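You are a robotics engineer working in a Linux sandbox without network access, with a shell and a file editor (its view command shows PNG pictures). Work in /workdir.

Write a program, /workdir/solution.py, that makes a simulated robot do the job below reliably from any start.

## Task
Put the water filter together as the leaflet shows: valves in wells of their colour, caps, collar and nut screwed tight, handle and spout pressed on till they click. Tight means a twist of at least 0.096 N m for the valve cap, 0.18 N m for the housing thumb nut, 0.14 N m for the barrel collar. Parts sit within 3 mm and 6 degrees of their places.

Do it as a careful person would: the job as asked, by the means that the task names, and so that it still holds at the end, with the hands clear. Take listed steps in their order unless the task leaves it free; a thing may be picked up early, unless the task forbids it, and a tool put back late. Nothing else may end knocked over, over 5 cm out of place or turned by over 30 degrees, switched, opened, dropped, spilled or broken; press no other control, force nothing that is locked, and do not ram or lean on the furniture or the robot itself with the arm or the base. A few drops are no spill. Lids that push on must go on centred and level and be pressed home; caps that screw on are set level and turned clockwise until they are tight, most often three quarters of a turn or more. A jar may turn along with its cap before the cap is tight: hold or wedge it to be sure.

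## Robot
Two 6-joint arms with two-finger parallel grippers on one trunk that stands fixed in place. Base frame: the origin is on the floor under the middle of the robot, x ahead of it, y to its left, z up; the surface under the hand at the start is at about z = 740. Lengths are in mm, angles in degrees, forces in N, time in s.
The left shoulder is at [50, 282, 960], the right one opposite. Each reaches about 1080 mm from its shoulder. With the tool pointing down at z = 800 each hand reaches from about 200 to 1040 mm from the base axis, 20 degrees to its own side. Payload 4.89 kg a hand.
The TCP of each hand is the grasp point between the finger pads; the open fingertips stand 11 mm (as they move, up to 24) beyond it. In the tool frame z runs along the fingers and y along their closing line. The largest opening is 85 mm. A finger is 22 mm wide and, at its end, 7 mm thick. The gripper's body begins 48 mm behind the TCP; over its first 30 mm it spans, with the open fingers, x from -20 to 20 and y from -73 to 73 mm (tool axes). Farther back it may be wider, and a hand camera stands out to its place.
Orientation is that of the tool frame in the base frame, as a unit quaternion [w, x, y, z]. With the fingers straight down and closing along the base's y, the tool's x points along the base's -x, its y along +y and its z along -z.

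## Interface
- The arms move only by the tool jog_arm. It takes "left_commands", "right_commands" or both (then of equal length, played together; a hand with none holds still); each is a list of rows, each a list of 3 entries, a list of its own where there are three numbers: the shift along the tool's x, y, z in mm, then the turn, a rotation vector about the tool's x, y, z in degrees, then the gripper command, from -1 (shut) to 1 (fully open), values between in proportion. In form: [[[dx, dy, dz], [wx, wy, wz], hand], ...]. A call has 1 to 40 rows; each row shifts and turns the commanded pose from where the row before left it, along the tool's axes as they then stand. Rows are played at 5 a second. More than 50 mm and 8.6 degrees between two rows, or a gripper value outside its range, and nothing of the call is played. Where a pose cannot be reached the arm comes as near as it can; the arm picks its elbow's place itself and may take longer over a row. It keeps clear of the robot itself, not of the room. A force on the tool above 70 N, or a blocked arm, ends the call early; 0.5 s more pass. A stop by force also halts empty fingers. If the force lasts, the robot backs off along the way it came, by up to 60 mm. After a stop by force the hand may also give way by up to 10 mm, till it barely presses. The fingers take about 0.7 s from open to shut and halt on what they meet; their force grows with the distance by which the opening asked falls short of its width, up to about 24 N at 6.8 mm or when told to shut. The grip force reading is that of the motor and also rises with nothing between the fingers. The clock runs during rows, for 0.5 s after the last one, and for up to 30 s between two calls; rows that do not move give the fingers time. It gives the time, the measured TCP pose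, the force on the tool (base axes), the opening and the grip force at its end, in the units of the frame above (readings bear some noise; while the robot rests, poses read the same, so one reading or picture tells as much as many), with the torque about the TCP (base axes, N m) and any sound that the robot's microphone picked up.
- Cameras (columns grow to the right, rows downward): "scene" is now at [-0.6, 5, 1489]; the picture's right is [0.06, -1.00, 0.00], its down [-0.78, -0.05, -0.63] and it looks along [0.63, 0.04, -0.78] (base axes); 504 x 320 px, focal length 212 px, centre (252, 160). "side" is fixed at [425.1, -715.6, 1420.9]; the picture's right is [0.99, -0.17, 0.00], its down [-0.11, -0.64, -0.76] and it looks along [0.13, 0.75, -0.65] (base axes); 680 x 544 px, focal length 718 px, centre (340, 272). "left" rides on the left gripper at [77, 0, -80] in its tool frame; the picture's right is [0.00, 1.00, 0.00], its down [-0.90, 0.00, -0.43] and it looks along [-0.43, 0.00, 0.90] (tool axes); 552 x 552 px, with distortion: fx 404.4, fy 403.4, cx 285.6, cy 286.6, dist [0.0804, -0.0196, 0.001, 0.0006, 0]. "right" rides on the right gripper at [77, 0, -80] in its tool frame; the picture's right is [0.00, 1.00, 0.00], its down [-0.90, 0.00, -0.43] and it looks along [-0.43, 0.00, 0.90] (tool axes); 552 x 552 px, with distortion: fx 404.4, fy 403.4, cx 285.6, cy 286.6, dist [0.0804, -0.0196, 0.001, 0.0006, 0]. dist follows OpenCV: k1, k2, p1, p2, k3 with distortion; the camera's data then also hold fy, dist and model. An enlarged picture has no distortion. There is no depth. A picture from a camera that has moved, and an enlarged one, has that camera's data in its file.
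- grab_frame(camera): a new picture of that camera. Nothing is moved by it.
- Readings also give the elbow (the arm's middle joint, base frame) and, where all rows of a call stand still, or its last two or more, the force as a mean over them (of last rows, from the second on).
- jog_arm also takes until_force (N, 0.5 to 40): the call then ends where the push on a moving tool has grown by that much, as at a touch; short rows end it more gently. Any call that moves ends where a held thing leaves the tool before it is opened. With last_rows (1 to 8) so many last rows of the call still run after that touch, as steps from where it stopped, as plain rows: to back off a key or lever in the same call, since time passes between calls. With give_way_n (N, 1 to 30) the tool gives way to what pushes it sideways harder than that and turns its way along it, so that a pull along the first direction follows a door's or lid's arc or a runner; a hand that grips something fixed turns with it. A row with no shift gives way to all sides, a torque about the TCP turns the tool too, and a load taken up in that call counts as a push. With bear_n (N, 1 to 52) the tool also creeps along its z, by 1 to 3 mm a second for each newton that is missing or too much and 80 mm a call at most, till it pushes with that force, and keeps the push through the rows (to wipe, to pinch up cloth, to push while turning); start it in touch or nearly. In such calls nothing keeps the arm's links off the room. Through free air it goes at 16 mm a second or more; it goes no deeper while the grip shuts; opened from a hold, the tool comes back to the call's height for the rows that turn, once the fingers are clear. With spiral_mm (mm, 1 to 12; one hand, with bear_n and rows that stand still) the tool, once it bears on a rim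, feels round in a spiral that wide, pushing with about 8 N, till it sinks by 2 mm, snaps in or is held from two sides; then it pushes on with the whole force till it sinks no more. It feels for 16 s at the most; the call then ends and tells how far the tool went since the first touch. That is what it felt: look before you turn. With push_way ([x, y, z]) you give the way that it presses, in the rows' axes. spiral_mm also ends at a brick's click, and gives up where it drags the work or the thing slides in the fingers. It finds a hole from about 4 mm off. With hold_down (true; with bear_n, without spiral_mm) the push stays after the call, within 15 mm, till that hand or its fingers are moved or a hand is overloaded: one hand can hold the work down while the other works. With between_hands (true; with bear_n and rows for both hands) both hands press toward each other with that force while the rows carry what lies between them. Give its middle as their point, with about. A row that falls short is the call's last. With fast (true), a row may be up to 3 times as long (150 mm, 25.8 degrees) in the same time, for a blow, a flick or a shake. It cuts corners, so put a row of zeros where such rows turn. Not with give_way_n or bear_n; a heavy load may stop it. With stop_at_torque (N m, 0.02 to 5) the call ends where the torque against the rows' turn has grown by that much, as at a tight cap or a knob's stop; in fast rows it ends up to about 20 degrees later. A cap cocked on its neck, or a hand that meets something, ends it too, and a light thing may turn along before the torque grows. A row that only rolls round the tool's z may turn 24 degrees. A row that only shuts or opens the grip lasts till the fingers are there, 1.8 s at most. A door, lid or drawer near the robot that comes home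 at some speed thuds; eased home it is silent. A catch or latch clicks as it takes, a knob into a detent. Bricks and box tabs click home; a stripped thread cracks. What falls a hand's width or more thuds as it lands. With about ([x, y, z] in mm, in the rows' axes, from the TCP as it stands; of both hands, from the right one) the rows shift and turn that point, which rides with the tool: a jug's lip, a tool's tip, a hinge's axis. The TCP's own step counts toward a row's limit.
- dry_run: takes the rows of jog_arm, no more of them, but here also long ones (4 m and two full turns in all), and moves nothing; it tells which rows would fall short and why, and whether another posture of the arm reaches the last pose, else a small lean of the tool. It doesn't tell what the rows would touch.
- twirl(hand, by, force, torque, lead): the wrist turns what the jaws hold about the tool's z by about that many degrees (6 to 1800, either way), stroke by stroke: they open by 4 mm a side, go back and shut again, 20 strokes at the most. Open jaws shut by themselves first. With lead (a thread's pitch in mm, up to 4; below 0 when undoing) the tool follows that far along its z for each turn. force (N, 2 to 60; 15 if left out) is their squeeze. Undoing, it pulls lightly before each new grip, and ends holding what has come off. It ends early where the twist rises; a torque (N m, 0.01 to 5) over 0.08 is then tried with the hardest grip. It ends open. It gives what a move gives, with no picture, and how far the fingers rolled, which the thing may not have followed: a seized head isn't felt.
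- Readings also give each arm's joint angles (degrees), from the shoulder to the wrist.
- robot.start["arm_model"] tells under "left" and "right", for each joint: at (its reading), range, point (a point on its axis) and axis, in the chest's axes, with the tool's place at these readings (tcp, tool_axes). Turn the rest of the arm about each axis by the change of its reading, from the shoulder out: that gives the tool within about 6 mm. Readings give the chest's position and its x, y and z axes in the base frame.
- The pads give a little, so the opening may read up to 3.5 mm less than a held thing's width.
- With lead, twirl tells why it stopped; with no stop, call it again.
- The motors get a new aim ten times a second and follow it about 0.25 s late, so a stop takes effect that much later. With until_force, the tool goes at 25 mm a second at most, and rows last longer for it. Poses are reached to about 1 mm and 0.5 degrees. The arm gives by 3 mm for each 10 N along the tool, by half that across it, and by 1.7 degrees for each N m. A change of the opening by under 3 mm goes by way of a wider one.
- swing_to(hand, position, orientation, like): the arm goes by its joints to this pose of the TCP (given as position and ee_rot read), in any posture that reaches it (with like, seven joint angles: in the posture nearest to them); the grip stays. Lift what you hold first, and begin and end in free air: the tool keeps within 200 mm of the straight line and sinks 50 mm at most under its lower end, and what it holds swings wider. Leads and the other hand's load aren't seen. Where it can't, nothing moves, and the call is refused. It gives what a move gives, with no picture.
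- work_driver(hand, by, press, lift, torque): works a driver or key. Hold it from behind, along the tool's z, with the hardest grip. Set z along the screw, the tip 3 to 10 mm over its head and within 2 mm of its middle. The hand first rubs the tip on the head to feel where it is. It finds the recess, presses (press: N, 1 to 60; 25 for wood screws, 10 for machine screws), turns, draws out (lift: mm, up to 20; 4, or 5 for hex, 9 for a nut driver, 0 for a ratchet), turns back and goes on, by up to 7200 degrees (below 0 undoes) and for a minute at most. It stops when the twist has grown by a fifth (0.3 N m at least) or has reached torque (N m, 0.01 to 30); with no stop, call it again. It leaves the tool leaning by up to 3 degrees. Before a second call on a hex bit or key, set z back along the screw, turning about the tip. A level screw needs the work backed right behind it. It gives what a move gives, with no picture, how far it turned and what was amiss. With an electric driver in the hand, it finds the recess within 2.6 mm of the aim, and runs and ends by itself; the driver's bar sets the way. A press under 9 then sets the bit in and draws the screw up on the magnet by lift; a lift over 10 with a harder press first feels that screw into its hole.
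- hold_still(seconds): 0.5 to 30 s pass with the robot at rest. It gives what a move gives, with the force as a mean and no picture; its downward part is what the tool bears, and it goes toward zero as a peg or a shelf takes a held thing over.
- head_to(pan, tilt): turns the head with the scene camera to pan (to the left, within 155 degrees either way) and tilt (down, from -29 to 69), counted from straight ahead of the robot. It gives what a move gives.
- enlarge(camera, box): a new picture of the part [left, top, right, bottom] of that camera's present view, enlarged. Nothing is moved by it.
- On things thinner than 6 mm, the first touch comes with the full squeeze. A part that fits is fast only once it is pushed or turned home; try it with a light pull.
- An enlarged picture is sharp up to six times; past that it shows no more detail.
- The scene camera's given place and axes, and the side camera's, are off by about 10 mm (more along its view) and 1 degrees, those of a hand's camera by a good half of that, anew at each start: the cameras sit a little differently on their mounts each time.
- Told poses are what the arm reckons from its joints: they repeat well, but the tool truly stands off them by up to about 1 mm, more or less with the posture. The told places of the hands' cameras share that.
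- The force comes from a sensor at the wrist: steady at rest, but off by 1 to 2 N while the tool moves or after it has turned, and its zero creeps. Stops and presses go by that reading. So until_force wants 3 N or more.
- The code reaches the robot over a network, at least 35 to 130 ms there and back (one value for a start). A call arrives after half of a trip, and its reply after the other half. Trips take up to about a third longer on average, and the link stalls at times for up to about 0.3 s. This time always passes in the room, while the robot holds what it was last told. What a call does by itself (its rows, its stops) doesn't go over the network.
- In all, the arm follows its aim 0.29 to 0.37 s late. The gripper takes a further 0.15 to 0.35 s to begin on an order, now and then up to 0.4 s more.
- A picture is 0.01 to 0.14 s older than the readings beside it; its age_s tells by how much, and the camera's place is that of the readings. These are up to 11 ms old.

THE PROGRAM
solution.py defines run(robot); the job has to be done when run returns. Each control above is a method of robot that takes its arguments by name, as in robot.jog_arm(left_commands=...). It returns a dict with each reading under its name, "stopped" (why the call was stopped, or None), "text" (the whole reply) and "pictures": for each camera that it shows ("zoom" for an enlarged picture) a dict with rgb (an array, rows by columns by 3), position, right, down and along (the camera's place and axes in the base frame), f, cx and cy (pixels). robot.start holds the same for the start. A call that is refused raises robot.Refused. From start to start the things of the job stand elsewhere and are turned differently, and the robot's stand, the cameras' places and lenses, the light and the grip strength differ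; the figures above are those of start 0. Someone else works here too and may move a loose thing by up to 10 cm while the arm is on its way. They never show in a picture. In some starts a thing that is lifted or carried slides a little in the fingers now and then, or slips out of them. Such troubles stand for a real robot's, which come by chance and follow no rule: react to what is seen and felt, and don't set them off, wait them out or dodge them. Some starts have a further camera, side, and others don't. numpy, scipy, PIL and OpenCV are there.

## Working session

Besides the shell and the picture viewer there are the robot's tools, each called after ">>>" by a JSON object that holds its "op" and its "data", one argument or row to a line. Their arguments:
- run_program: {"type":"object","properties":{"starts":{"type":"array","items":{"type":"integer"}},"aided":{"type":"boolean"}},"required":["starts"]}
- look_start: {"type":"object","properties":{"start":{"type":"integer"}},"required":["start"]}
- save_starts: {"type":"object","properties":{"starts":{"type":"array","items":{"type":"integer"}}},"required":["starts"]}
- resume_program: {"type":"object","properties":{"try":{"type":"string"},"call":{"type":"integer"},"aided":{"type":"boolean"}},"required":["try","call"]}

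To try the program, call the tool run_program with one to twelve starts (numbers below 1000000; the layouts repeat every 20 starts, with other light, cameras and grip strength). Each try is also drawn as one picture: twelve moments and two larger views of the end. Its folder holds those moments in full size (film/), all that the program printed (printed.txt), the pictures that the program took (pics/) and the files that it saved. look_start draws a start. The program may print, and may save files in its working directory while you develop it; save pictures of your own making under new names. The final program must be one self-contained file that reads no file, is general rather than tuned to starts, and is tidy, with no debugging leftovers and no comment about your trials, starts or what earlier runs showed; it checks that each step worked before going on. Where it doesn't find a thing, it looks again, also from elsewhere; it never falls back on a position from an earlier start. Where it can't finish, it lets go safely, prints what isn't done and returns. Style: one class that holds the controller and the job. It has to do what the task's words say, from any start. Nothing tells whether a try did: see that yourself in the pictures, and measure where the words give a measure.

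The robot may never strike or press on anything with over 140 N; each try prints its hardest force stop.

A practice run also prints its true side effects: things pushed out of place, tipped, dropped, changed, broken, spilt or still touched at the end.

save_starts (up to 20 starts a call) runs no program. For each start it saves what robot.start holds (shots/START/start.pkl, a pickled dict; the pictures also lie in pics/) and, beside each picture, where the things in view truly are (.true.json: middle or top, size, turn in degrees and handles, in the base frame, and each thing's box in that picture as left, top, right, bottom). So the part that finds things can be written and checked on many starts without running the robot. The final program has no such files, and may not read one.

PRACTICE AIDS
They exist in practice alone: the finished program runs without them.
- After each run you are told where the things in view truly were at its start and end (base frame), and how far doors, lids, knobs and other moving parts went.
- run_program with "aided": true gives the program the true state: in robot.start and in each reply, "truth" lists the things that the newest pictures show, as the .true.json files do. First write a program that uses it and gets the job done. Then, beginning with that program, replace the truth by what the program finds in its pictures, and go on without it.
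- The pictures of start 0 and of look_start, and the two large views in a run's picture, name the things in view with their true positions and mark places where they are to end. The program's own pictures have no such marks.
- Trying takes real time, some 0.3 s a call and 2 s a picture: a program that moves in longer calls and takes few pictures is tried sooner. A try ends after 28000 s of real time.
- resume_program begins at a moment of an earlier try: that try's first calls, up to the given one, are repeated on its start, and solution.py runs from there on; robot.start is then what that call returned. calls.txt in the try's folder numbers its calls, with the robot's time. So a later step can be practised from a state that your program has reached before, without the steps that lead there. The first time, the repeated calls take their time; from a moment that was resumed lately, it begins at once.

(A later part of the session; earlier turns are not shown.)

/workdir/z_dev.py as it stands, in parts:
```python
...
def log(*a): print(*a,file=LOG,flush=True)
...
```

>>> {"op": "run_program", "data": {
  "starts": [0,1,2,3],
  "aided": true
}}

```text
start 0: the program ran to its end; ended at 1069 s after 648 calls; force stops 0; side effects: none; picture: runs/008_start0/film.png
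truly, at the start (base frame, mm): filter base middle [616.0, -50.0, 801.0], turned -89.0 degrees; red valve middle [523.0, 103.0, 751.0], turned -133.0 degrees; blue valve middle [749.0, -7.0, 751.0], turned -108.0 degrees; seal middle [507.0, -141.0, 760.0], turned -123.0 degrees; seal middle [469.0, -200.0, 760.0], turned -123.0 degrees; carbon core middle [743.0, -52.0, 775.0], turned 64.0 degrees; ceramic element middle [713.0, -148.0, 775.0], turned -143.0 degrees; filter housing middle [466.0, -294.0, 782.0], turned -79.0 degrees; piston middle [701.0, 170.0, 806.0], turned -65.0 degrees; valve cap middle [457.0, 319.0, 753.0], turned -60.0 degrees; valve cap middle [518.0, 15.0, 753.0], turned 80.0 degrees; housing thumb nut middle [602.0, -247.0, 747.0], turned -63.0 degrees; barrel collar middle [569.0, 232.0, 748.0], turned -54.0 degrees; pump handle middle [426.0, 93.0, 756.0], turned -54.0 degrees; spout middle [636.0, -321.0, 771.0], turned -77.0 degrees; piston stand middle [701.0, 170.0, 752.0], turned -65.0 degrees
truly, at the end (base frame, mm): filter base middle [616.0, -50.0, 801.0], turned -89.0 degrees; red valve middle [614.0, 63.0, 777.0], turned -132.0 degrees; blue valve middle [616.0, -57.0, 777.0], turned -67.0 degrees; seal middle [617.0, -120.0, 843.0], turned 169.0 degrees; seal middle [617.0, -120.0, 768.0], turned 137.0 degrees; carbon core middle [617.0, -121.0, 806.0], turned -4.0 degrees; ceramic element middle [618.0, -121.0, 806.0], turned 158.0 degrees; filter housing middle [617.0, -120.0, 808.0], turned -128.0 degrees; valve cap middle [614.0, 63.0, 780.0], turned -170.0 degrees; valve cap middle [616.0, -57.0, 781.0], turned -64.0 degrees; housing thumb nut middle [617.0, -121.0, 859.0], turned 3.0 degrees; barrel collar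 middle [615.0, 3.0, 840.0], turned 111.0 degrees; pump handle middle [615.0, 3.0, 881.0], turned -133.0 degrees; spout middle [619.0, -197.0, 801.0], turned -89.0 degrees
done 14 1068.9

start 1: the program ran to its end; ended at 39 s after 28 calls; force stops 0; side effects: none; picture: runs/008_start1/film.png
truly, at the start (base frame, mm): filter base middle [514.0, -76.0, 801.0], turned 81.0 degrees; red valve middle [646.0, 231.0, 751.0], turned 40.0 degrees; blue valve middle [424.0, -47.0, 751.0], turned -117.0 degrees; seal middle [368.0, -149.0, 760.0], turned -74.0 degrees; seal middle [388.0, -217.0, 760.0], turned -74.0 degrees; carbon core middle [322.0, -295.0, 775.0], turned 98.0 degrees; ceramic element middle [433.0, -298.0, 775.0], turned -92.0 degrees; filter housing middle [611.0, -312.0, 782.0], turned 149.0 degrees; piston middle [577.0, 242.0, 806.0], turned -107.0 degrees; valve cap middle [390.0, 233.0, 753.0], turned 167.0 degrees; valve cap middle [383.0, 299.0, 753.0], turned 67.0 degrees; housing thumb nut middle [376.0, -318.0, 747.0], turned 4.0 degrees; barrel collar middle [536.0, 379.0, 748.0], turned 119.0 degrees; pump handle middle [377.0, 108.0, 756.0], turned 38.0 degrees; spout middle [523.0, 160.0, 771.0], turned 31.0 degrees; piston stand middle [577.0, 242.0, 752.0], turned -107.0 degrees
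truly, at the end (base frame, mm): filter base middle [514.0, -76.0, 801.0], turned 81.0 degrees; red valve middle [646.0, 231.0, 751.0], turned 40.0 degrees; blue valve middle [424.0, -47.0, 751.0], turned -117.0 degrees; seal middle [368.0, -149.0, 760.0], turned -74.0 degrees; seal middle [388.0, -217.0, 760.0], turned -74.0 degrees; carbon core middle [322.0, -295.0, 775.0], turned 98.0 degrees; ceramic element middle [433.0, -298.0, 775.0], turned -92.0 degrees; filter housing middle [611.0, -312.0, 782.0], turned 149.0 degrees; piston middle [577.0, 242.0, 806.0], turned -107.0 degrees; valve cap middle [390.0, 233.0, 753.0], turned 167.0 degrees; valve cap middle [383.0, 299.0, 753.0], turned 67.0 degrees; housing thumb nut middle [376.0, -318.0, 747.0], turned 4.0 degrees; barrel collar middle [536.0, 379.0, 748.0], turned 119.0 degrees; pump handle middle [377.0, 108.0, 756.0], turned 38.0 degrees; spout middle [523.0, 160.0, 771.0], turned 31.0 degrees; spout block middle [375.0, 0.0, 751.0], turned -90.0 degrees
Traceback (most recent call last):
  File "solution.py", line 1007, in run
    try: job.work()
         ~~~~~~~~^^
  File "solution.py", line 943, in work
    self.calibrate(hand)
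    ~~~~~~~~~~~~~~^^^^^^
  File "solution.py", line 996, in calibrate
    m=s.mount[h];super().calibrate(h);d=inverse(m)@s.mount[h];log('mount',h,d[:3,3],turn_of(d[:3,:3]),'base',s.base[:3,3],heading(s.base))
                 ~~~~~~~~~~~~~~~~~^^^
  File "solution.py", line 754, in calibrate
    raise Mishap(f"the {hand} camera could not be measured")
<run_path>.Mishap: the right camera could not be measured

done 0 38.9

start 2: the program ran to its end; ended at 1044 s after 649 calls; force stops 0; side effects: none; picture: runs/008_start2/film.png
truly, at the start (base frame, mm): filter base middle [604.0, -5.0, 801.0], turned -92.0 degrees; red valve middle [395.0, 415.0, 751.0], turned 118.0 degrees; blue valve middle [434.0, 261.0, 751.0], turned -3.0 degrees; seal middle [397.0, -51.0, 760.0], turned -70.0 degrees; seal middle [421.0, -117.0, 760.0], turned -70.0 degrees; carbon core middle [515.0, -259.0, 775.0], turned -14.0 degrees; ceramic element middle [508.0, -170.0, 775.0], turned -157.0 degrees; filter housing middle [380.0, -347.0, 782.0], turned -158.0 degrees; piston middle [702.0, 172.0, 806.0], turned -76.0 degrees; valve cap middle [490.0, 203.0, 753.0], turned 0.0 degrees; valve cap middle [596.0, 184.0, 753.0], turned 3.0 degrees; housing thumb nut middle [427.0, -207.0, 747.0], turned -172.0 degrees; barrel collar middle [415.0, 319.0, 748.0], turned 162.0 degrees; pump handle middle [639.0, 261.0, 756.0], turned 128.0 degrees; spout middle [417.0, -271.0, 771.0], turned 41.0 degrees; piston stand middle [702.0, 172.0, 752.0], turned -76.0 degrees
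truly, at the end (base frame, mm): filter base middle [604.0, -5.0, 801.0], turned -92.0 degrees; red valve middle [608.0, 108.0, 777.0], turned -14.0 degrees; blue valve middle [604.0, -12.0, 777.0], turned 175.0 degrees; seal middle [602.0, -77.0, 768.0], turned -102.0 degrees; seal middle [602.0, -76.0, 843.0], turned -70.0 degrees; carbon core middle [602.0, -76.0, 806.0], turned 33.0 degrees; ceramic element middle [602.0, -76.0, 806.0], turned -131.0 degrees; filter housing middle [602.0, -76.0, 808.0], turned -127.0 degrees; piston middle [606.0, 47.0, 822.0], turned -18.0 degrees; valve cap middle [607.0, 108.0, 780.0], turned -62.0 degrees; valve cap middle [604.0, -12.0, 780.0], turned 103.0 degrees; housing thumb nut middle [602.0, -76.0, 857.0], turned 79.0 degrees; barrel collar middle [606.0, 48.0, 840.0], turned 153.0 degrees; pump handle middle [606.0, 47.0, 881.0], turned 126.0 degrees; spout middle [472.0, -201.0, 748.0], turned 141.0 degrees; seal rest middle [409.0, -84.0, 753.0], turned -70.0 degrees
the spout slipped out of the fingers
no spout was seen
no spout was seen
done 13 1044.0

start 3: the program ran to its end; ended at 706 s after 437 calls; force stops 0; side effects: none; picture: runs/008_start3/film.png
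truly, at the start (base frame, mm): filter base middle [646.0, -6.0, 801.0], turned 76.0 degrees; red valve middle [825.0, -47.0, 751.0], turned 91.0 degrees; blue valve middle [650.0, 179.0, 751.0], turned 78.0 degrees; seal middle [522.0, -89.0, 760.0], turned -90.0 degrees; seal middle [522.0, -159.0, 760.0], turned -90.0 degrees; carbon core middle [476.0, -234.0, 775.0], turned 107.0 degrees; ceramic element middle [615.0, -347.0, 775.0], turned -77.0 degrees; filter housing middle [797.0, -291.0, 782.0], turned 26.0 degrees; piston middle [783.0, 205.0, 806.0], turned -78.0 degrees; valve cap middle [680.0, 327.0, 753.0], turned 75.0 degrees; valve cap middle [875.0, 338.0, 753.0], turned 156.0 degrees; housing thumb nut middle [764.0, -125.0, 747.0], turned 26.0 degrees; barrel collar middle [503.0, 80.0, 748.0], turned 78.0 degrees; pump handle middle [499.0, 316.0, 756.0], turned -34.0 degrees; spout middle [512.0, 201.0, 771.0], turned 170.0 degrees; seal rest middle [522.0, -124.0, 753.0], turned -90.0 degrees
truly, at the end (base frame, mm): filter base middle [646.0, -6.0, 801.0], turned 76.0 degrees; red valve middle [618.0, -115.0, 777.0], turned -113.0 degrees; blue valve middle [648.0, 1.0, 777.0], turned 104.0 degrees; seal middle [663.0, 63.0, 768.0], turned -8.0 degrees; seal middle [664.0, 62.0, 773.0], turned 20.0 degrees; carbon core middle [663.0, 62.0, 811.0], turned 134.0 degrees; ceramic element middle [615.0, -347.0, 775.0], turned -77.0 degrees; filter housing middle [797.0, -291.0, 782.0], turned 26.0 degrees; piston middle [783.0, 205.0, 806.0], turned -78.0 degrees; valve cap middle [648.0, 1.0, 780.0], turned -29.0 degrees; valve cap middle [619.0, -116.0, 781.0], turned 68.0 degrees; housing thumb nut middle [764.0, -125.0, 747.0],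 turned 26.0 degrees; barrel collar middle [503.0, 80.0, 748.0], turned 78.0 degrees; pump handle middle [499.0, 316.0, 756.0], turned -34.0 degrees; spout middle [512.0, 201.0, 771.0], turned 170.0 degrees; seal rest middle [522.0, -124.0, 753.0], turned -90.0 degrees
the seal does not go onto the rod
ignored the seal was not seen in its seat
the carbon core does not go onto the rod
no carbon core was seen
no carbon core was seen
done 5 705.6
```

```bash
cd /workdir; wc -l solution.py; grep -v 'soar\|screw\|sweep\|^total\|pic ' runs/008_start0/log.txt | grep '=====\|fit\|sink\|truth\|mount' | cut -c1-230 | sed 's/stopped: the force on the tool changed by as much as was asked.*/STOP/; s/T \[.*\] w/w/'
```

```text
1047 solution.py
mount right [ 3.39 -0.2   6.72] [-0.26 -0.18  0.06] base [615.66 -56.48 740.  ] -88.87133220370431
mount left [ 3.13 -3.13 -0.41] [-0.25  0.55 -0.23] base [616.84 -56.65 740.  ] -88.74431363964261
===== blue valve blue well
  fit pick [-0.32 -1.23 -0.    0.    0.    0.  ] m 0.70 sh 1.00
  fit measure_hold [ 0.2   1.31 -0.83 -0.    0.   -0.  ] m 0.68 sh 0.53
  fit offer [-0.94 -0.25 -0.   -0.   -0.    0.  ] m 0.62 sh 1.00
#52 95.4 r sink<insert 11 [ 0.6   0.19 61.9 ] L-0.5 F [-0.9, 0.4, 3.6] w 12.7 24.1 j6 -109.9 
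  fit inspect [-0.03 -0.05 -0.   -0.    0.   -0.01] m 0.74 sh 0.90
  fit inspect [-0.   -0.   -0.89 -0.   -0.    0.  ] m 0.73 sh 1.00
    truth filter base [-6.95  0.28 61.  ] -89.0 0 [740.0, 863.0]
    truth blue valve [ 0.05  0.13 37.  ] -67.0 0 [766.0, 788.0]
===== red valve red well
  fit pick [ 0.37 -0.06 -0.   -0.   -0.    0.  ] m 0.83 sh 1.00
  fit measure_hold [-0.18 -0.36 -0.27  0.    0.   -0.  ] m 0.82 sh 0.62
  fit offer [ 1.17  0.39 -0.    0.    0.    0.  ] m 0.66 sh 1.00
#68 123.0 l sink<insert 11 [-119.89    0.16   62.5 ] L0.0 F [-0.3, 0.1, 3.3] w 12.7 24.0 j6 -27.8 
  fit inspect [ 0.13  0.01  0.    0.   -0.    0.04] m 0.75 sh 0.76
  fit inspect [ 0.    0.   -0.55 -0.    0.    0.  ] m 0.70 sh 1.00
    truth filter base [-6.58 -1.03 61.  ] -89.0 0 [740.0, 863.0]
    truth red valve [-119.59   -0.48   37.  ] -132.0 0 [766.0, 788.0]
===== valve cap blue well
  fit pick [-0.43 -0.42 -0.   -0.   -0.    0.  ] m 0.69 sh 1.00
  fit measure_hold [ 0.19  0.77 -0.34  0.   -0.    0.  ] m 0.78 sh 0.60
  fit offer [-1.18 -0.01 -0.    0.   -0.    0.  ] m 0.60 sh 1.00
#84 153.1 r sink<insert 15 [ 0.05  0.51 67.  ] L6.6 F [-0.3, -0.2, -1.5] w 30.0 23.6 j6 -109.5 stopped in row 15 (right hand): the force on the tool changed by as much as was asked; the commanded pose now lies
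  fit inspect [ 0.05  0.39 -0.    0.    0.   -0.14] m 0.75 sh 0.88
  fit inspect [-0.    0.    1.11  0.    0.    0.  ] m 0.82 sh 1.00
    truth filter base [-7.17  0.1  61.  ] -89.0 0 [740.0, 863.0]
    truth valve cap [-378.28 -151.52   13.  ] -60.0 0 [740.0, 767.0]
    truth valve cap [-0.15  0.96 41.  ] -64.0 0 [767.0, 794.0]
===== valve cap red well
  fit pick [ 0.15 -0.18 -0.    0.   -0.    0.  ] m 0.70 sh 1.00
  fit measure_hold [-0.04 -0.39 -0.14 -0.   -0.    0.  ] m 0.83 sh 0.63
  fit offer [ 0.92 -0.19 -0.    0.    0.    0.  ] m 0.55 sh 1.00
#214 344.8 l sink<insert 16 [-120.09   -0.47   66.3 ] L6.5 F [-0.1, -0.2, 0.7] w 30.5 23.7 j6 -27.9 stopped in row 15 (left hand): the force on the tool changed by as much as was asked; the commanded pose now
  fit inspect [-0.15  0.21 -0.   -0.   -0.   -0.03] m 0.83 sh 0.93
  fit inspect [ 0.    0.    0.12 -0.   -0.   -0.  ] m 0.90 sh 1.00
    truth filter base [-7.16 -0.69 61.  ] -89.0 0 [740.0, 863.0]
    truth valve cap [-120.18   -0.49   40.  ] -170.0 0 [766.0, 793.0]
    truth valve cap [-0.15  0.18 41.  ] -64.0 0 [767.0, 794.0]
===== seal rod
  fit pick [-0.58 -0.8  -0.   -0.    0.    0.  ] m 0.81 sh 1.00
  fit measure_hold [ 0.59 -0.03 -0.31  0.   -0.   -0.  ] m 0.50 sh 0.82
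  fit offer [-0.86  0.75 -0.    0.   -0.   -0.  ] m 0.72 sh 1.00
#331 518.6 r sink<insert 24 [ 64.63   0.88 129.6 ] L82.8 F [-0.6, -0.6, -0.3] w 41.6 24.1 j6 65.1 stopped in row 9 (right hand): the force on the tool changed by as much as was asked; the commanded pose now lie
#332 519.7 r sink<insert 15 [ 64.73   0.88 129.4 ] L82.6 F [-0.3, -0.8, 0.5] w 41.6 23.7 j6 65.1 stopped in row 3 (right hand): the force on the tool changed by as much as was asked; the commanded pose now li
#334 530.0 r sink<insert 1 [65.42  0.16 74.5 ] L27.7 F [0.3, -1.2, 0.7] w 41.6 23.7 j6 65.2 
  fit inspect [-0.21 -0.37 -0.    0.    0.   -0.05] m 0.86 sh 0.70
  fit inspect [ 0.    0.   -0.99  0.   -0.    0.  ] m 0.81 sh 1.00
    truth filter base [-6.76  0.37 61.  ] -89.0 0 [740.0, 863.0]
    truth seal [  83.2  -110.32   20.  ] -123.0 0 [758.0, 763.0]
    truth seal [64.27  1.05 28.  ] 137.0 0 [766.0, 771.0]
===== carbon core rod
  fit pick [-0.78 -0.58 -0.    0.   -0.    0.  ] m 0.76 sh 1.00
  fit measure_hold [-0.37 -0.61 -0.73 -0.    0.   -0.  ] m 0.82 sh 0.46
  fit offer [ 0.02 -0.02 -0.    0.   -0.    0.  ] m 0.80 sh 0.75
#349 556.6 r sink<insert 29 [63.52 -0.05 97.3 ] L4.7 F [-0.1, 0.4, 1.4] w 21.3 23.6 j6 65.2 
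  fit inspect [ 0.12 -0.19 -0.    0.    0.    0.13] m 0.82 sh 0.73
  fit inspect [ 0.    0.   -1.91 -0.   -0.   -0.  ] m 0.83 sh 1.00
    truth filter base [-6.97  0.27 61.  ] -89.0 0 [740.0, 863.0]
    truth carbon core [64.05  0.78 66.  ] -5.0 0 [771.0, 840.0]
===== ceramic element rod
  fit pick [-0.41 -0.33 -0.    0.    0.    0.  ] m 0.78 sh 1.00
  fit measure_hold [ 0.03 -0.73 -0.45 -0.   -0.   -0.  ] m 0.59 sh 0.65
  fit offer [-0.14  0.62 -0.   -0.    0.    0.  ] m 0.75 sh 0.82
#364 584.8 r sink<insert 36 [65.06  0.11 95.1 ] L4.6 F [-0.2, -0.4, 2.9] w 42.1 23.6 j6 65.2 
  fit inspect [ 0.16 -0.92  0.    0.    0.   -0.17] m 0.77 sh 0.76
  fit inspect [-0.  -0.   0.9  0.  -0.   0. ] m 0.79 sh 1.00
    truth filter base [-7.27  0.23 61.  ] -89.0 0 [740.0, 863.0]
    truth ceramic element [64.75  0.94 66.  ] 158.0 0 [771.0, 841.0]
===== seal rod
  fit pick [-0.66 -0.28 -0.   -0.    0.    0.  ] m 0.82 sh 1.00
  fit measure_hold [ 0.2  -0.28 -0.56  0.   -0.   -0.  ] m 0.69 sh 0.82
  fit offer [ 0.3  -0.45 -0.   -0.    0.    0.  ] m 0.78 sh 0.81
#379 606.2 r sink<insert 15 [ 64.3    0.84 140.9 ] L94.3 F [-1.6, 0.5, -0.2] w 41.6 23.7 j6 64.8 stopped in row 7 (right hand): the force on the tool changed by as much as was asked; the commanded pose now lies
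#380 608.4 r sink<insert 10 [ 64.1    0.65 129.5 ] L82.9 F [-0.1, -0.3, 0.6] w 41.6 23.6 j6 64.8 stopped in row 8 (right hand): the force on the tool changed by as much as was asked; the commanded pose now lies
#381 610.4 r sink<insert 6 [ 63.9    0.45 124.4 ] L77.8 F [-0.3, -0.3, -0.5] w 41.6 23.9 j6 64.8 
  fit inspect [ 0.27  0.52 -0.    0.    0.    0.03] m 0.83 sh 0.75
  fit inspect [ 0.   -0.   -0.08  0.    0.    0.  ] m 0.87 sh 1.00
    truth filter base [-7.21 -0.34 61.  ] -89.0 0 [740.0, 863.0]
    truth seal [ 63.82   0.36 103.  ] 169.0 0 [841.0, 846.0]
    truth seal [63.82  0.36 28.  ] 137.0 0 [766.0, 771.0]
===== filter housing rod
  fit pick [-0.58 -0.52 -0.   -0.   -0.    0.  ] m 0.54 sh 1.00
  fit measure_hold [-0.01 -0.03 -0.57  0.   -0.   -0.  ] m 0.66 sh 0.66
  fit offer [-0.2   0.18 -0.   -0.    0.    0.  ] m 0.78 sh 0.71
#396 639.3 r sink<insert 40 [ 64.2    0.24 115.  ] L14.4 F [-2.7, 0.1, -0.8] w 52.1 23.4 j6 65.1 stopped in row 35 (right hand): the force on the tool changed by as much as was asked; the commanded pose now 
#397 641.4 r sink<insert 9 [ 64.19   0.04 103.9 ] L3.3 F [-1.2, 0.5, 0.0] w 52.1 24.0 j6 65.1 stopped in row 8 (right hand): the force on the tool changed by as much as was asked; the commanded pose now lies 
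#398 642.6 r sink<insert 6 [ 63.99   0.05 103.8 ] L3.2 F [-0.5, 0.3, 0.3] w 52.1 23.5 j6 65.1 stopped in row 3 (right hand): the force on the tool changed by as much as was asked; the commanded pose now lies on
#400 652.1 r sink<insert 3 [ 63.28  -0.64 100.7 ] L0.1 F [-0.3, -0.4, 2.4] w 52.1 23.4 j6 65.3 
  fit inspect [-0.35 -0.01 -0.    0.   -0.   -0.  ] m 0.70 sh 0.77
  fit inspect [-0.    0.   -1.55 -0.   -0.   -0.  ] m 0.71 sh 1.00
    truth filter base [-7.03  0.21 61.  ] -89.0 0 [740.0, 863.0]
    truth filter housing [63.98 -0.1  68.  ] -128.0 0 [766.0, 850.0]
===== housing thumb nut rod
  fit pick [-0.2  -1.04 -0.   -0.    0.    0.  ] m 0.59 sh 1.00
  fit measure_hold [ 0.32  0.01 -0.04  0.   -0.    0.  ] m 0.61 sh 0.67
  fit offer [-0.49  0.8  -0.    0.    0.    0.  ] m 0.79 sh 0.65
#415 675.8 r sink<insert 9 [ 64.69   0.38 144.1 ] L91.5 F [0.8, 0.7, 0.2] w 29.2 23.9 j6 64.8 
  fit inspect [ 0.63 -0.79  0.   -0.    0.   -0.24] m 0.75 sh 0.76
  fit inspect [ 0.   -0.    0.08  0.    0.   -0.  ] m 0.59 sh 1.00
    truth filter base [-6.02  0.   61.  ] -89.0 0 [740.0, 863.0]
    truth housing thumb nut [ 65.   1. 119.] 3.0 0 [852.0, 867.0]
===== piston barrel
  fit pick [-0.26 -0.16 -0.    0.   -0.    0.  ] m 0.65 sh 1.00
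  fit measure_hold [ 0.22 -0.97 -0.12 -0.    0.    0.  ] m 0.83 sh 0.64
  fit offer [ 0.27 -0.69  0.   -0.    0.   -0.  ] m 0.98 sh 0.75
#518 850.5 l sink<insert 27 [-60.22  -0.2  133.9 ] L0.2 F [-0.4, -0.1, 2.6] w 11.6 23.7 j6 -23.5 
  fit inspect [ 0.64  0.4   0.    0.   -0.    0.13] m 0.69 sh 0.78
  fit inspect [-0.   -0.   -0.51  0.   -0.   -0.  ] m 0.34 sh 1.00
    truth filter base [-6.34 -0.88 61.  ] -89.0 0 [740.0, 863.0]
    truth piston [-59.34  -1.02  82.  ] -104.0 0 [766.0, 878.0]
===== barrel collar barrel
  fit pick [ 0.    0.16 -0.    0.   -0.    0.  ] m 0.50 sh 1.00
  fit measure_hold [ 0.52 -0.06 -0.75  0.   -0.   -0.  ] m 0.64 sh 0.81
  fit offer [-0.45 -0.42  0.   -0.    0.   -0.  ] m 0.74 sh 0.85
#533 876.6 l sink<insert 23 [-60.56  -0.25 123.7 ] L73.0 F [0.3, -0.5, 0.1] w 48.9 23.7 j6 -23.3 
  fit inspect [ 0.39  0.41 -0.    0.   -0.    0.3 ] m 0.70 sh 1.00
  fit inspect [-0.  0. -0. -0. -0. -0.] m 0.70 sh 1.00
    truth filter base [-6.35 -0.77 61.  ] -89.0 0 [740.0, 863.0]
    truth barrel collar [-59.36  -0.63 100.  ] 111.0 0 [831.0, 848.0]
===== pump handle barrel
  fit pick [-0.21 -0.07 -0.   -0.    0.    0.  ] m 0.77 sh 1.00
  fit measure_hold [-0.01 -0.59 -0.55 -0.    0.    0.  ] m 0.60 sh 0.71
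  fit offer [-0.39 -0.05 -0.   -0.    0.    0.  ] m 0.61 sh 0.81
#626 1028.4 l sink<insert 12 [-60.61  -0.41 158.4 ] L99.0 F [-0.4, -0.3, 4.2] w 41.3 23.1 j6 -23.2 
#627 1030.3 l sink<press 6 [-60.69   0.39 157.5 ] L98.1 F [-1.3, -0.4, 12.3] w 41.3 23.2 j6 -23.3 heard: snap
  fit inspect [ 0.07 -0.36 -0.    0.   -0.   -0.27] m 0.64 sh 0.76
  fit inspect [-0.   -0.   -0.29  0.   -0.    0.  ] m 0.39 sh 1.00
    truth filter base [-6.75 -0.49 61.  ] -89.0 0 [740.0, 863.0]
    truth pump handle [-59.76  -0.59 141.  ] -133.0 0 [864.0, 897.0]
===== spout nipple
  fit pick [ 0.48 -1.12 -0.   -0.    0.    0.26] m 0.61 sh 1.00
  fit measure_hold [ 0.78  1.65 -2.48  0.    0.   -0.2 ] m 0.54 sh 0.41
  fit offer [-0.45  0.15  0.   -0.    0.   -0.  ] m 0.70 sh 1.00
#643 1058.6 r sink<insert 12 [127.12  -0.12  70.9 ] L13.7 F [0.3, 0.9, -1.2] w 22.7 23.9 j6 -92.9 stopped in row 8 (right hand): the force on the tool changed by as much as was asked; the commanded pose now 
#644 1061.0 r sink<press 8 [126.82  -0.21  59.1 ] L1.9 F [-1.3, 3.1, 6.0] w 22.7 23.8 j6 -92.9 heard: snap
  fit inspect [-0.63  0.4   0.   -0.   -0.    0.17] m 0.77 sh 0.62
  fit inspect [-0.   -0.   -0.56  0.   -0.   -0.  ] m 0.84 sh 1.00
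    truth filter base [-6.19  0.61 61.  ] -89.0 0 [740.0, 863.0]
    truth spout [140.84   0.67  61.  ] -89.0 0 [770.0, 833.0]
```

```bash
cd /workdir && for s in 0 2 3; do awk '/=====/{if(l)print n, l; n=$0; l=""} /^total/{ if(NF==2) l=l" "int($2); else l=l" "$2":"$4}' runs/008_start$s/log.txt; done; grep -h heard runs/008_start*/log.txt | cut -c1-220
```

```text
===== valve cap blue well  83 171 259 347 436 524 611 619 632:0.06 635:0.03 647:0.06 650:0.06 653:0.07 656:0.04 668:0.05 680:0.05 692:0.06 695:0.02 707:0.04 710:0.06 713:0.06 716:0.06 719:0.07 722:0.06 725:0.05 737:0.06 740:0.06 743:0.07 746:0.05 758:0.06 761:0.05 773:0.06 776:0.06 779:0.07 782:0.07 785:0.09 788:0.06 791:0.07 794:0.06 797:0.04 809:0.06 812:0.07 815:0.06 818:0.06 821:0.06 824:0.06 827:0.04 839:0.07 842:0.06 845:0.06 848:0.06 851:0.06 854:0.07 857:0.05 869:0.07 881:0.05 893:0.06 896:0.07 899:0.04 911:0.07 914:0.06 917:0.07 920:0.05 932:0.05 944:0.08 947:0.07 950:0.06 953:0.04
===== valve cap red well  83 171 260 348 436 524 612 619 632:0.02 644:0.01 656:0.01 668:0.02 680:0.02 692:0.01 704:0.02 716:0.01 728:0.01 740:0.02 752:0.0 764:0.01 776:-0.01 788:0.01 800:0.01 812:0.01 824:0.01 836:0.01 848:0.01 860:0.01 872:0.0 884:0.02 896:0.01 908:0.02 920:0.01 932:0.01 944:0.03 956:0.02 968:0.0 980:0.02 992:0.01 1004:0.01 1016:0.03 1028:0.02 1040:0.01 1052:-0.01 1064:0.09 1067:0.09 1070:0.05 1082:0.15 1085:0.12 1088:0.25
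===== housing thumb nut rod  85 385 685 986 1233 1245:0.04 1257:0.04 1269:0.04 1281:0.04 1293:0.05 1305:0.04 1317:0.03 1329:0.06 1332:0.04 1344:0.05 1356:0.04 1368:0.07 1371:0.08 1374:0.05 1386:0.06 1389:0.07 1392:0.06 1395:0.06 1398:0.06 1401:0.07 1404:0.07 1407:0.07 1410:0.06 1413:0.06 1416:0.07 1419:0.08 1422:0.05 1434:0.05 1446:0.07 1449:0.06 1452:0.07 1455:0.07 1458:0.07 1461:0.06 1464:0.06 1467:0.06 1470:0.09 1473:0.05 1485:0.08 1488:0.08 1491:0.07 1494:0.07 1497:0.07 1500:0.08 1503:0.08 1506:0.07 1509:0.08 1512:0.09 1515:0.08 1518:0.09 1521:0.06 1524:0.1 1536:0.05 1548:0.05 1560:0.05 1572:0.05 1584:0.05 1596:0.05 1608:0.05 1620:0.05
===== barrel collar barrel  126 426 726 979 992:0.07 995:0.04 1007:0.05 1019:0.07 1022:0.07 1025:0.07 1028:0.07 1031:0.06 1034:0.08 1037:0.07 1040:0.07 1043:0.07 1046:0.06 1049:0.09 1052:0.08 1055:0.07 1058:0.06 1061:0.08 1064:0.08 1067:0.07 1070:0.06 1073:0.07 1076:0.08 1079:0.07 1082:0.07 1085:0.08 1088:0.08 1091:0.07 1094:0.07 1097:0.08 1100:0.06 1103:0.07 1106:0.08 1109:0.07 1112:0.08 1115:0.07 1118:0.07 1121:0.07 1124:0.08 1127:0.08 1130:0.08 1133:0.07 1136:0.06 1139:0.07 1142:0.07 1145:0.08 1148:0.08 1151:0.07 1154:0.05 1166:0.06 1169:0.08 1172:0.07 1175:0.08 1178:0.06 1181:0.12 1184:0.14 1187:0.16 1190:0.2 1193:0.22 1196:0.24
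===== valve cap blue well  83 172 261 349 438 527 615 620 632:0.01 644:0.01 656:0.02 668:0.03 680:0.0 692:0.0 704:0.0 716:0.05 728:0.05 740:0.04 752:0.03 764:0.04 776:0.03 788:0.03 800:0.06 803:0.06 806:0.02 818:0.03 830:0.01 842:0.04 854:0.04 866:0.05 878:0.03 890:0.03 902:0.04 914:0.02 926:-0.01 938:0.02 950:0.03 962:0.04 974:0.04 986:0.03 998:0.03 1010:0.03 1022:0.03 1034:0.02 1046:0.05 1058:0.05 1070:0.15 1073:0.17 1076:0.15 1079:0.18 1082:0.19 1085:0.33
===== valve cap red well  83 172 261 349 438 527 615 620 632:0.01 644:0.01 656:-0.01 668:-0.03 680:-0.01 692:-0.01 704:-0.01 716:0.0 728:0.0 740:-0.01 752:-0.01 764:-0.02 776:0.0 788:0.01 800:0.01 812:-0.02 824:0.0 836:0.0 848:-0.02 860:-0.01 872:-0.02 884:-0.03 896:-0.02 908:-0.03 920:-0.03 932:-0.03 944:-0.01 956:-0.03 968:-0.02 980:-0.03 992:-0.04 1004:-0.04 1016:-0.02 1028:-0.04 1040:-0.04 1052:0.04 1064:0.12 1067:0.13 1070:0.13 1073:0.13 1076:0.27
===== housing thumb nut rod  177 477 777 1076 1377 1677 1977 2059 2072:-0.04 2084:0.0 2096:0.01 2108:0.01 2120:-0.01 2132:0.03 2144:0.02 2156:0.05 2168:0.05 2180:0.08 2183:-0.06 2186:0.08 2189:0.09 2192:0.06 2195:0.03 2207:0.13 2210:0.15 2213:0.14 2216:0.15 2219:0.13 2222:0.1 2225:0.15 2228:0.11 2231:0.12 2234:0.13 2237:0.13 2240:0.11 2243:0.19 2246:0.18 2249:0.06 2252:0.13 2255:0.09 2258:0.09 2261:0.03 2273:0.13 2276:0.13 2279:0.23 2282:0.19 2285:0.15 2288:0.11 2291:0.11 2294:0.04 2306:0.0 2318:0.1 2321:0.1 2324:0.07 2327:0.03 2339:0.03 2351:0.12 2354:0.08 2357:-0.01 2369:0.24 2372:0.21 2375:0.17 2378:0.14 2381:0.14 2384:0.1 2387:0.11 2390:0.06 2393:0.01
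===== barrel collar barrel  220 520 820 979 992:0.04 1004:0.05 1016:0.02 1028:0.04 1040:0.02 1052:0.03 1064:0.02 1076:0.02 1088:0.02 1100:0.01 1112:0.07 1115:0.05 1127:0.17 1130:0.17 1133:0.21 1136:0.17 1139:0.26 1142:0.16 1145:0.25 1148:0.48
===== valve cap blue well  83 172 260 349 437 525 613 620 632:0.0 644:-0.01 656:0.02 668:0.03 680:-0.01 692:0.04 704:0.03 716:0.02 728:0.04 740:0.02 752:0.04 764:0.04 776:0.04 788:0.06 800:0.03 812:0.04 824:0.04 836:0.05 848:0.04 860:0.05 872:-0.01 884:0.03 896:0.03 908:0.03 920:0.04 932:0.05 944:0.05 956:0.06 968:0.04 980:0.04 992:0.02 1004:0.02 1016:0.05 1028:0.02 1040:0.04 1052:0.0 1064:0.07 1067:0.09 1070:0.12 1073:0.12 1076:0.13 1079:0.17 1082:0.19 1085:0.47
===== valve cap red well  83 172 261 349 437 526 615 620 632:0.04 644:0.07 647:0.06 650:0.06 653:0.06 656:0.06 659:0.05 671:0.06 674:0.07 677:0.06 680:0.03 692:0.07 695:0.06 698:0.06 710:0.05 722:0.07 725:0.06 728:0.06 731:0.06 734:0.07 737:0.07 740:0.08 743:0.06 746:0.07 749:0.07 752:0.07 755:0.07 758:0.07 761:0.07 764:0.06 767:0.07 770:0.08 773:0.03 785:0.07 797:0.06 800:0.06 803:0.06 806:0.07 809:0.05 821:0.07 824:0.06 827:0.06 830:0.07 833:0.07 836:0.07 839:0.07 842:0.06 845:0.08 848:0.07 851:0.08 854:0.07 857:0.07 860:0.08 863:0.07 875:0.03 887:0.04 899:0.04 911:0.07 914:0.04 926:0.04
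#627 1030.3 l sink<press 6 [-60.69   0.39 157.5 ] L98.1 F [-1.3, -0.4, 12.3] T [-0.06, 0.06, -0.01] w 41.3 23.2 j6 -23.3 heard: snap
#644 1061.0 r sink<press 8 [126.82  -0.21  59.1 ] L1.9 F [-1.3, 3.1, 6.0] T [0.09, 0.14, -0.01] w 22.7 23.8 j6 -92.9 heard: snap
#580 923.9 l sink<insert 12 [-59.32  -0.1  157.7 ] L98.1 F [0.0, -0.4, 2.9] T [0.0, 0.0, 0.01] w 40.8 28.7 j6 70.4 heard: snap
```

```bash
cd /workdir && cat > sec.sh <<'E'
#!/bin/sh
# sec.sh run n : n-th section of the log
awk -v N=$2 '/=====/{k++} k==N' runs/$1/log.txt | sed 's/stopped in row \([0-9]*\) ([a-z]* hand): \(the [a-z]*\).*/STOP \1 \2/' | cut -c1-${3:-200}
E
chmod +x sec.sh; ./sec.sh 008_start2 10 | grep -v '^total' | sed 's/roll<regrip<screw/back/; s/grip<regrip<screw/grip/; s/roll<screw/ROLL/' | sed -n '12,78p'; ./sec.sh 008_start2 4 | grep -v '^total' | sed -n '20,34p'
```

```text
  fit measure_hold [-0.02  0.3  -0.3  -0.   -0.   -0.  ] m 0.62 sh 0.69
  fit offer [-0.04  0.19  0.    0.   -0.   -0.  ] m 0.73 sh 0.67
#395 611.8 r move<offer 3 [ 63.25  -0.23 159.3 ] L106.8 F [0.4, 0.5, -0.7] T [-0.07, 0.09, 0.01] w 29.9 29.2 j6 -27.4 
#396 613.1 r move<offer 3 [ 64.62   0.52 153.  ] L100.5 F [0.0, -0.5, -0.6] T [0.06, 0.02, 0.03] w 29.9 29.0 j6 -27.6 
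#397 615.5 r sink<insert 9 [ 64.53   0.41 144.2 ] L91.7 F [0.3, 0.0, 0.2] T [-0.01, 0.11, -0.01] w 29.9 28.6 j6 -27.6 STOP 9 the force
#398 617.9 r ROLL 8 [ 65.15  -0.06 143.3 ] L90.8 F [0.7, -2.1, -1.1] T [-0.17, 0.3, -0.03] w 29.9 29.0 j6 149.8 
#399 619.2 r grip 1 [ 64.25  -0.2  143.5 ]  F [1.6, 1.0, -1.2] T [-0.17, 0.31, -0.07] w 40.8 0.2 j6 149.9 
#400 622.5 r back 13 [ 64.55  -0.19 143.4 ]  F [-0.9, -0.4, 0.0] T [0.08, -0.17, 0.02] w 40.8 0.1 j6 -150.3 
#401 623.8 r grip 1 [ 64.65  -0.08 143.4 ]  F [-1.3, -2.6, 0.2] T [0.03, -0.15, 0.02] w 29.9 28.7 j6 -150.2 
#402 627.2 r ROLL 13 [ 64.95  -0.07 142.3 ]  F [2.7, 0.9, -1.6] T [-0.33, 0.53, -0.09] w 29.9 28.3 j6 150.3 
#403 628.5 r grip 1 [ 64.95  -0.17 142.3 ]  F [2.8, 1.5, -1.5] T [-0.28, 0.55, -0.1] w 40.8 0.0 j6 150.3 
#404 631.8 r back 13 [ 64.34   0.11 142.4 ]  F [0.3, 0.1, 0.1] T [-0.01, 0.03, -0.01] w 40.8 0.1 j6 -150.1 
#405 633.1 r grip 1 [ 64.64   0.02 142.3 ]  F [-0.7, -1.1, 0.0] T [-0.06, -0.06, 0.0] w 29.9 28.9 j6 -150.0 
#406 636.8 r ROLL 13 [ 64.84   0.02 141.  ]  F [2.2, 1.3, -0.4] T [-0.3, 0.55, -0.07] w 29.9 28.7 j6 149.7 
#407 638.3 r grip 1 [ 64.84   0.02 141.  ]  F [2.6, 1.1, -1.4] T [-0.2, 0.53, -0.1] w 40.8 0.1 j6 149.7 
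#408 641.6 r back 13 [ 64.64   0.12 140.9 ]  F [-0.1, -0.2, 0.2] T [0.02, -0.01, 0.01] w 40.8 0.2 j6 -149.8 
#409 643.0 r grip 1 [ 64.74   0.12 141.  ]  F [0.0, -0.6, 0.5] T [0.0, 0.0, 0.0] w 29.9 28.8 j6 -149.7 
#410 646.8 r ROLL 13 [ 64.74   0.22 139.9 ]  F [3.2, 1.8, -0.6] T [-0.32, 0.54, -0.06] w 29.9 28.7 j6 149.9 
#411 648.1 r grip 1 [ 64.74   0.12 139.9 ]  F [3.1, 1.8, -1.3] T [-0.32, 0.59, -0.09] w 40.8 0.2 j6 149.9 
#412 651.4 r back 13 [ 64.63   0.42 139.7 ]  F [-0.5, 0.0, 0.3] T [-0.02, -0.07, -0.01] w 40.8 0.1 j6 -150.1 
#413 652.7 r grip 1 [ 64.83   0.42 139.8 ]  F [-0.1, -0.9, 0.5] T [-0.08, 0.03, 0.01] w 29.9 29.1 j6 -150.0 
#414 656.0 r ROLL 13 [ 64.64   0.22 138.6 ]  F [4.1, 1.0, -0.7] T [-0.21, 0.66, -0.1] w 29.9 28.4 j6 150.1 
#415 657.3 r grip 1 [ 64.64   0.22 138.6 ]  F [2.9, 1.5, -0.6] T [-0.27, 0.55, -0.08] w 40.8 0.1 j6 150.1 
#416 660.6 r back 13 [ 64.75  -0.08 138.2 ]  F [0.0, -0.2, 0.5] T [0.04, -0.01, 0.01] w 40.8 0.1 j6 -150.3 
#417 662.1 r grip 1 [ 65.05  -0.27 138.4 ]  F [-0.1, -1.5, 0.3] T [-0.06, 0.03, 0.01] w 29.9 28.8 j6 -150.2 
#418 665.4 r ROLL 13 [ 64.95  -0.27 137.  ]  F [1.6, -2.3, -1.0] T [-0.22, 0.51, -0.04] w 29.9 28.9 j6 150.1 
#419 666.7 r grip 1 [ 64.05  -0.11 137.1 ]  F [2.3, 1.4, -1.1] T [-0.25, 0.48, -0.07] w 40.8 0.1 j6 150.2 
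#420 670.0 r back 13 [ 64.24   0.2  136.4 ]  F [-0.4, -0.6, -0.9] T [0.07, -0.07, 0.0] w 40.8 0.0 j6 -150.2 
#421 671.5 r grip 1 [ 64.75  -0.08 136.8 ]  F [-0.7, -2.8, 0.1] T [-0.03, -0.03, 0.0] w 29.6 28.6 j6 -150.2 
#422 674.8 r ROLL 13 [ 64.85  -0.28 135.4 ]  F [2.5, 1.3, -0.9] T [-0.26, 0.55, -0.06] w 29.6 29.1 j6 150.1 
#423 676.1 r grip 1 [ 64.85  -0.28 135.4 ]  F [2.8, 1.3, -1.3] T [-0.22, 0.53, -0.07] w 40.8 0.2 j6 150.1 
#424 679.4 r back 13 [ 64.34   0.11 135.7 ]  F [-0.4, 0.0, 0.4] T [0.01, -0.08, 0.0] w 40.8 0.2 j6 -150.2 
#425 680.7 r grip 1 [ 64.84   0.02 135.5 ]  F [-0.6, -2.6, 0.6] T [-0.05, 0.04, 0.03] w 29.6 28.9 j6 -150.2 
#426 682.2 r ROLL 4 [ 64.95  -0.17 135.  ]  F [0.3, 0.3, -0.6] T [-0.08, 0.15, 0.0] w 29.6 28.8 j6 -68.0 
#427 683.5 r grip 1 [ 64.95  -0.17 135.  ]  F [0.5, 0.5, -0.9] T [-0.07, 0.1, -0.04] w 40.8 0.0 j6 -68.0 
#428 685.0 r back 4 [ 64.95  -0.27 134.9 ]  F [-0.1, 0.2, -0.1] T [-0.03, -0.01, -0.01] w 40.5 0.0 j6 -150.2 
#429 686.4 r grip 1 [ 65.15  -0.16 135.1 ]  F [0.3, -1.3, 0.4] T [-0.03, 0.09, 0.0] w 29.9 29.1 j6 -150.1 
#430 687.7 r screw 3 [ 65.15  -0.16 135.1 ]  F [-0.6, -1.0, 4.1] T [-0.04, 0.07, 0.02] w 29.9 28.7 j6 -150.1 
zero 0.02
#431 689.0 r ROLL 3 [ 65.15  -0.16 134.7 ]  F [-1.3, -1.1, 5.0] T [-0.03, 0.0, -0.02] w 29.9 28.9 j6 -137.9 
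#432 690.3 r ROLL 3 [ 65.05  -0.07 134.6 ]  F [-1.0, -1.0, 3.6] T [-0.02, 0.01, 0.02] w 29.9 28.6 j6 -126.1 
#433 691.6 r ROLL 3 [ 65.05  -0.07 134.5 ]  F [-0.8, -1.1, 4.4] T [-0.03, 0.05, 0.03] w 29.9 28.8 j6 -113.9 
#434 692.9 r ROLL 3 [ 65.05  -0.07 134.4 ]  F [-0.7, -0.6, 3.9] T [-0.08, 0.08, 0.03] w 29.9 29.0 j6 -101.9 
#435 694.2 r ROLL 3 [ 65.05  -0.17 134.4 ]  F [-0.8, -0.8, 4.0] T [-0.07, 0.12, 0.01] w 29.9 28.9 j6 -89.9 
#436 695.5 r ROLL 3 [ 65.15  -0.06 134.3 ]  F [-0.6, -0.4, 4.2] T [-0.12, 0.11, 0.05] w 29.6 28.8 j6 -78.1 
#437 696.8 r ROLL 3 [ 64.65  -0.08 133.9 ]  F [-0.3, -1.3, 3.2] T [0.03, 0.06, 0.04] w 29.6 28.7 j6 -65.9 
#438 698.1 r ROLL 3 [ 63.84   0.09 134.  ]  F [1.3, 0.4, 3.1] T [-0.03, 0.15, 0.07] w 29.2 28.6 j6 -54.1 
#439 699.5 r ROLL 3 [ 64.03   0.29 134.  ]  F [1.2, 1.9, 3.6] T [-0.04, 0.2, 0.07] w 29.2 29.1 j6 -42.1 
#440 700.8 r ROLL 3 [ 64.13   0.5  134.  ]  F [0.6, -0.5, 3.7] T [-0.14, 0.24, 0.1] w 28.9 28.3 j6 -29.9 
#441 702.1 r ROLL 3 [ 64.02   0.59 133.9 ]  F [3.3, -0.6, 4.0] T [-0.11, 0.27, -0.04] w 28.9 28.3 j6 -27.0 
#442 703.4 r ROLL 3 [ 64.02   0.59 133.9 ]  F [3.1, -0.5, 3.4] T [-0.09, 0.21, 0.1] w 28.9 28.8 j6 -24.0 
#443 704.7 r ROLL 3 [ 64.01   0.89 133.7 ]  F [2.9, -0.4, 3.5] T [-0.2, 0.02, 0.11] w 28.9 28.7 j6 -21.1 
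#444 706.0 r ROLL 3 [ 64.01   0.89 133.7 ]  F [3.2, 0.6, 3.2] T [-0.21, 0.21, 0.08] w 28.9 28.9 j6 -18.1 
#445 707.3 r ROLL 3 [ 64.01   0.99 133.7 ]  F [2.9, -0.9, 3.1] T [-0.06, 0.11, 0.05] w 28.9 28.4 j6 -15.2 
#446 708.6 r ROLL 3 [ 64.2   1.1 133.6]  F [3.0, -0.4, 3.2] T [-0.24, 0.05, 0.15] w 28.9 29.3 j6 -3.3 
#447 709.9 r ROLL 3 [ 64.3    1.11 133.6 ]  F [3.1, -0.3, 3.4] T [-0.25, 0.03, 0.17] w 28.9 29.2 j6 -0.3 
#448 711.2 r ROLL 3 [ 64.3    1.11 133.6 ]  F [3.4, -0.2, 3.1] T [-0.2, 0.12, 0.16] w 29.2 28.7 j6 2.9 
#449 712.5 r ROLL 3 [ 64.4    1.21 133.6 ]  F [2.8, 0.4, 2.7] T [-0.3, -0.01, 0.17] w 29.2 28.7 j6 5.7 
#450 713.9 r ROLL 3 [ 64.4    1.21 133.6 ]  F [2.9, -0.3, 3.9] T [-0.32, 0.04, 0.15] w 29.2 29.1 j6 8.8 
#451 715.2 r ROLL 3 [ 64.5    1.21 133.5 ]  F [3.3, -0.6, 2.4] T [-0.11, 0.12, 0.12] w 29.2 28.7 j6 11.8 
#452 716.5 r ROLL 3 [ 64.7    1.22 133.8 ]  F [3.8, -0.6, 2.8] T [-0.17, 0.18, 0.17] w 29.2 28.8 j6 14.7 
#453 717.8 r ROLL 3 [ 64.7    1.22 133.8 ]  F [3.0, -0.7, 3.2] T [-0.23, 0.08, 0.13] w 29.2 28.5 j6 17.6 
#454 719.1 r ROLL 3 [ 64.8    1.12 133.8 ]  F [3.8, -0.5, 2.6] T [-0.17, 0.18, 0.14] w 29.2 28.7 j6 20.7 
#455 720.4 r ROLL 3 [ 64.8    1.22 133.8 ]  F [3.3, -0.1, 3.1] T [-0.22, 0.16, 0.15] w 29.2 29.0 j6 23.5 
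#456 721.7 r ROLL 3 [ 64.9    1.13 133.8 ]  F [4.1, 0.0, 2.4] T [-0.22, 0.3, 0.15] w 29.2 29.0 j6 26.8 
#457 723.2 r ROLL 3 [ 65.     1.13 133.8 ]  F [3.4, 0.1, 2.6] T [-0.2, 0.2, 0.13] w 29.2 28.8 j6 29.6 
#458 724.6 r ROLL 3 [ 65.     1.13 133.7 ]  F [4.1, 0.7, 3.5] T [-0.5, 0.28, 0.21] w 29.2 29.1 j6 32.5 
#207 319.4 l grip<regrip<screw 1 [-120.01    0.95   66.4 ]  F [-0.5, 0.0, 0.0] T [0.01, -0.06, 0.0] w 29.9 28.6 j6 -30.2 
#208 321.1 l roll<screw 4 [-120.27   -0.06   65.8 ]  F [-0.6, 2.7, 2.7] T [-0.32, 0.45, 0.0] w 29.9 28.8 j6 -118.9 
#209 322.9 l grip<regrip<screw 1 [-120.27   -0.16   65.7 ]  F [2.9, 1.8, -0.3] T [-0.33, 0.44, -0.03] w 41.1 0.0 j6 -119.2 
#210 324.4 l roll<regrip<screw 4 [-119.5     0.77   64.6 ]  F [0.1, 0.4, 0.1] T [-0.04, 0.0, -0.01] w 41.1 0.1 j6 -29.7 
#211 325.7 l grip<regrip<screw 1 [-119.81    1.06   64.7 ]  F [1.4, 1.1, 0.5] T [0.0, 0.01, 0.0] w 29.9 29.4 j6 -29.8 
#212 327.2 l roll<screw 4 [-119.87   -0.24   64.3 ]  F [-1.0, 3.3, 0.2] T [-0.37, 0.35, 0.01] w 29.9 29.2 j6 -118.9 
#213 329.1 l grip<regrip<screw 1 [-119.6     0.86   64.3 ]  F [2.4, 1.4, -1.0] T [-0.28, 0.37, -0.01] w 41.1 0.0 j6 -118.6 
#214 330.6 l roll<regrip<screw 4 [-119.7     0.76   64.4 ]  F [-0.1, 0.0, -0.4] T [0.0, -0.02, 0.01] w 41.1 0.1 j6 -30.3 
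#215 332.1 l grip<regrip<screw 1 [-120.01    1.15   64.5 ]  F [1.4, 1.8, -0.1] T [0.0, -0.06, 0.02] w 30.3 28.9 j6 -30.4 
#216 333.7 l roll<screw 4 [-120.18    0.15   63.9 ]  F [1.9, 2.7, 2.1] T [-0.34, 0.42, 0.01] w 29.9 28.9 j6 -118.6 
#217 335.0 l grip<regrip<screw 1 [-120.08    0.15   63.  ]  F [2.8, 1.5, -0.4] T [-0.29, 0.43, 0.01] w 41.1 0.1 j6 -118.6 
#218 336.5 l roll<regrip<screw 4 [-120.12    1.35   63.1 ]  F [0.3, -0.2, 0.7] T [0.04, 0.04, 0.01] w 41.1 0.1 j6 -30.1 
#219 337.8 l grip<regrip<screw 1 [-119.52    1.27   63.6 ]  F [3.3, -0.4, 0.3] T [0.03, -0.04, 0.0] w 30.3 28.9 j6 -30.1 
#220 339.3 l roll<screw 4 [-119.66   -0.34   63.1 ]  F [-1.1, 3.1, -0.1] T [-0.37, 0.39, 0.01] w 30.3 29.0 j6 -119.0 
#221 340.6 l grip<regrip<screw 1 [-119.5     0.87   63.1 ]  F [2.8, 2.1, -0.5] T [-0.37, 0.43, -0.03] w 41.1 0.0 j6 -119.0 
```

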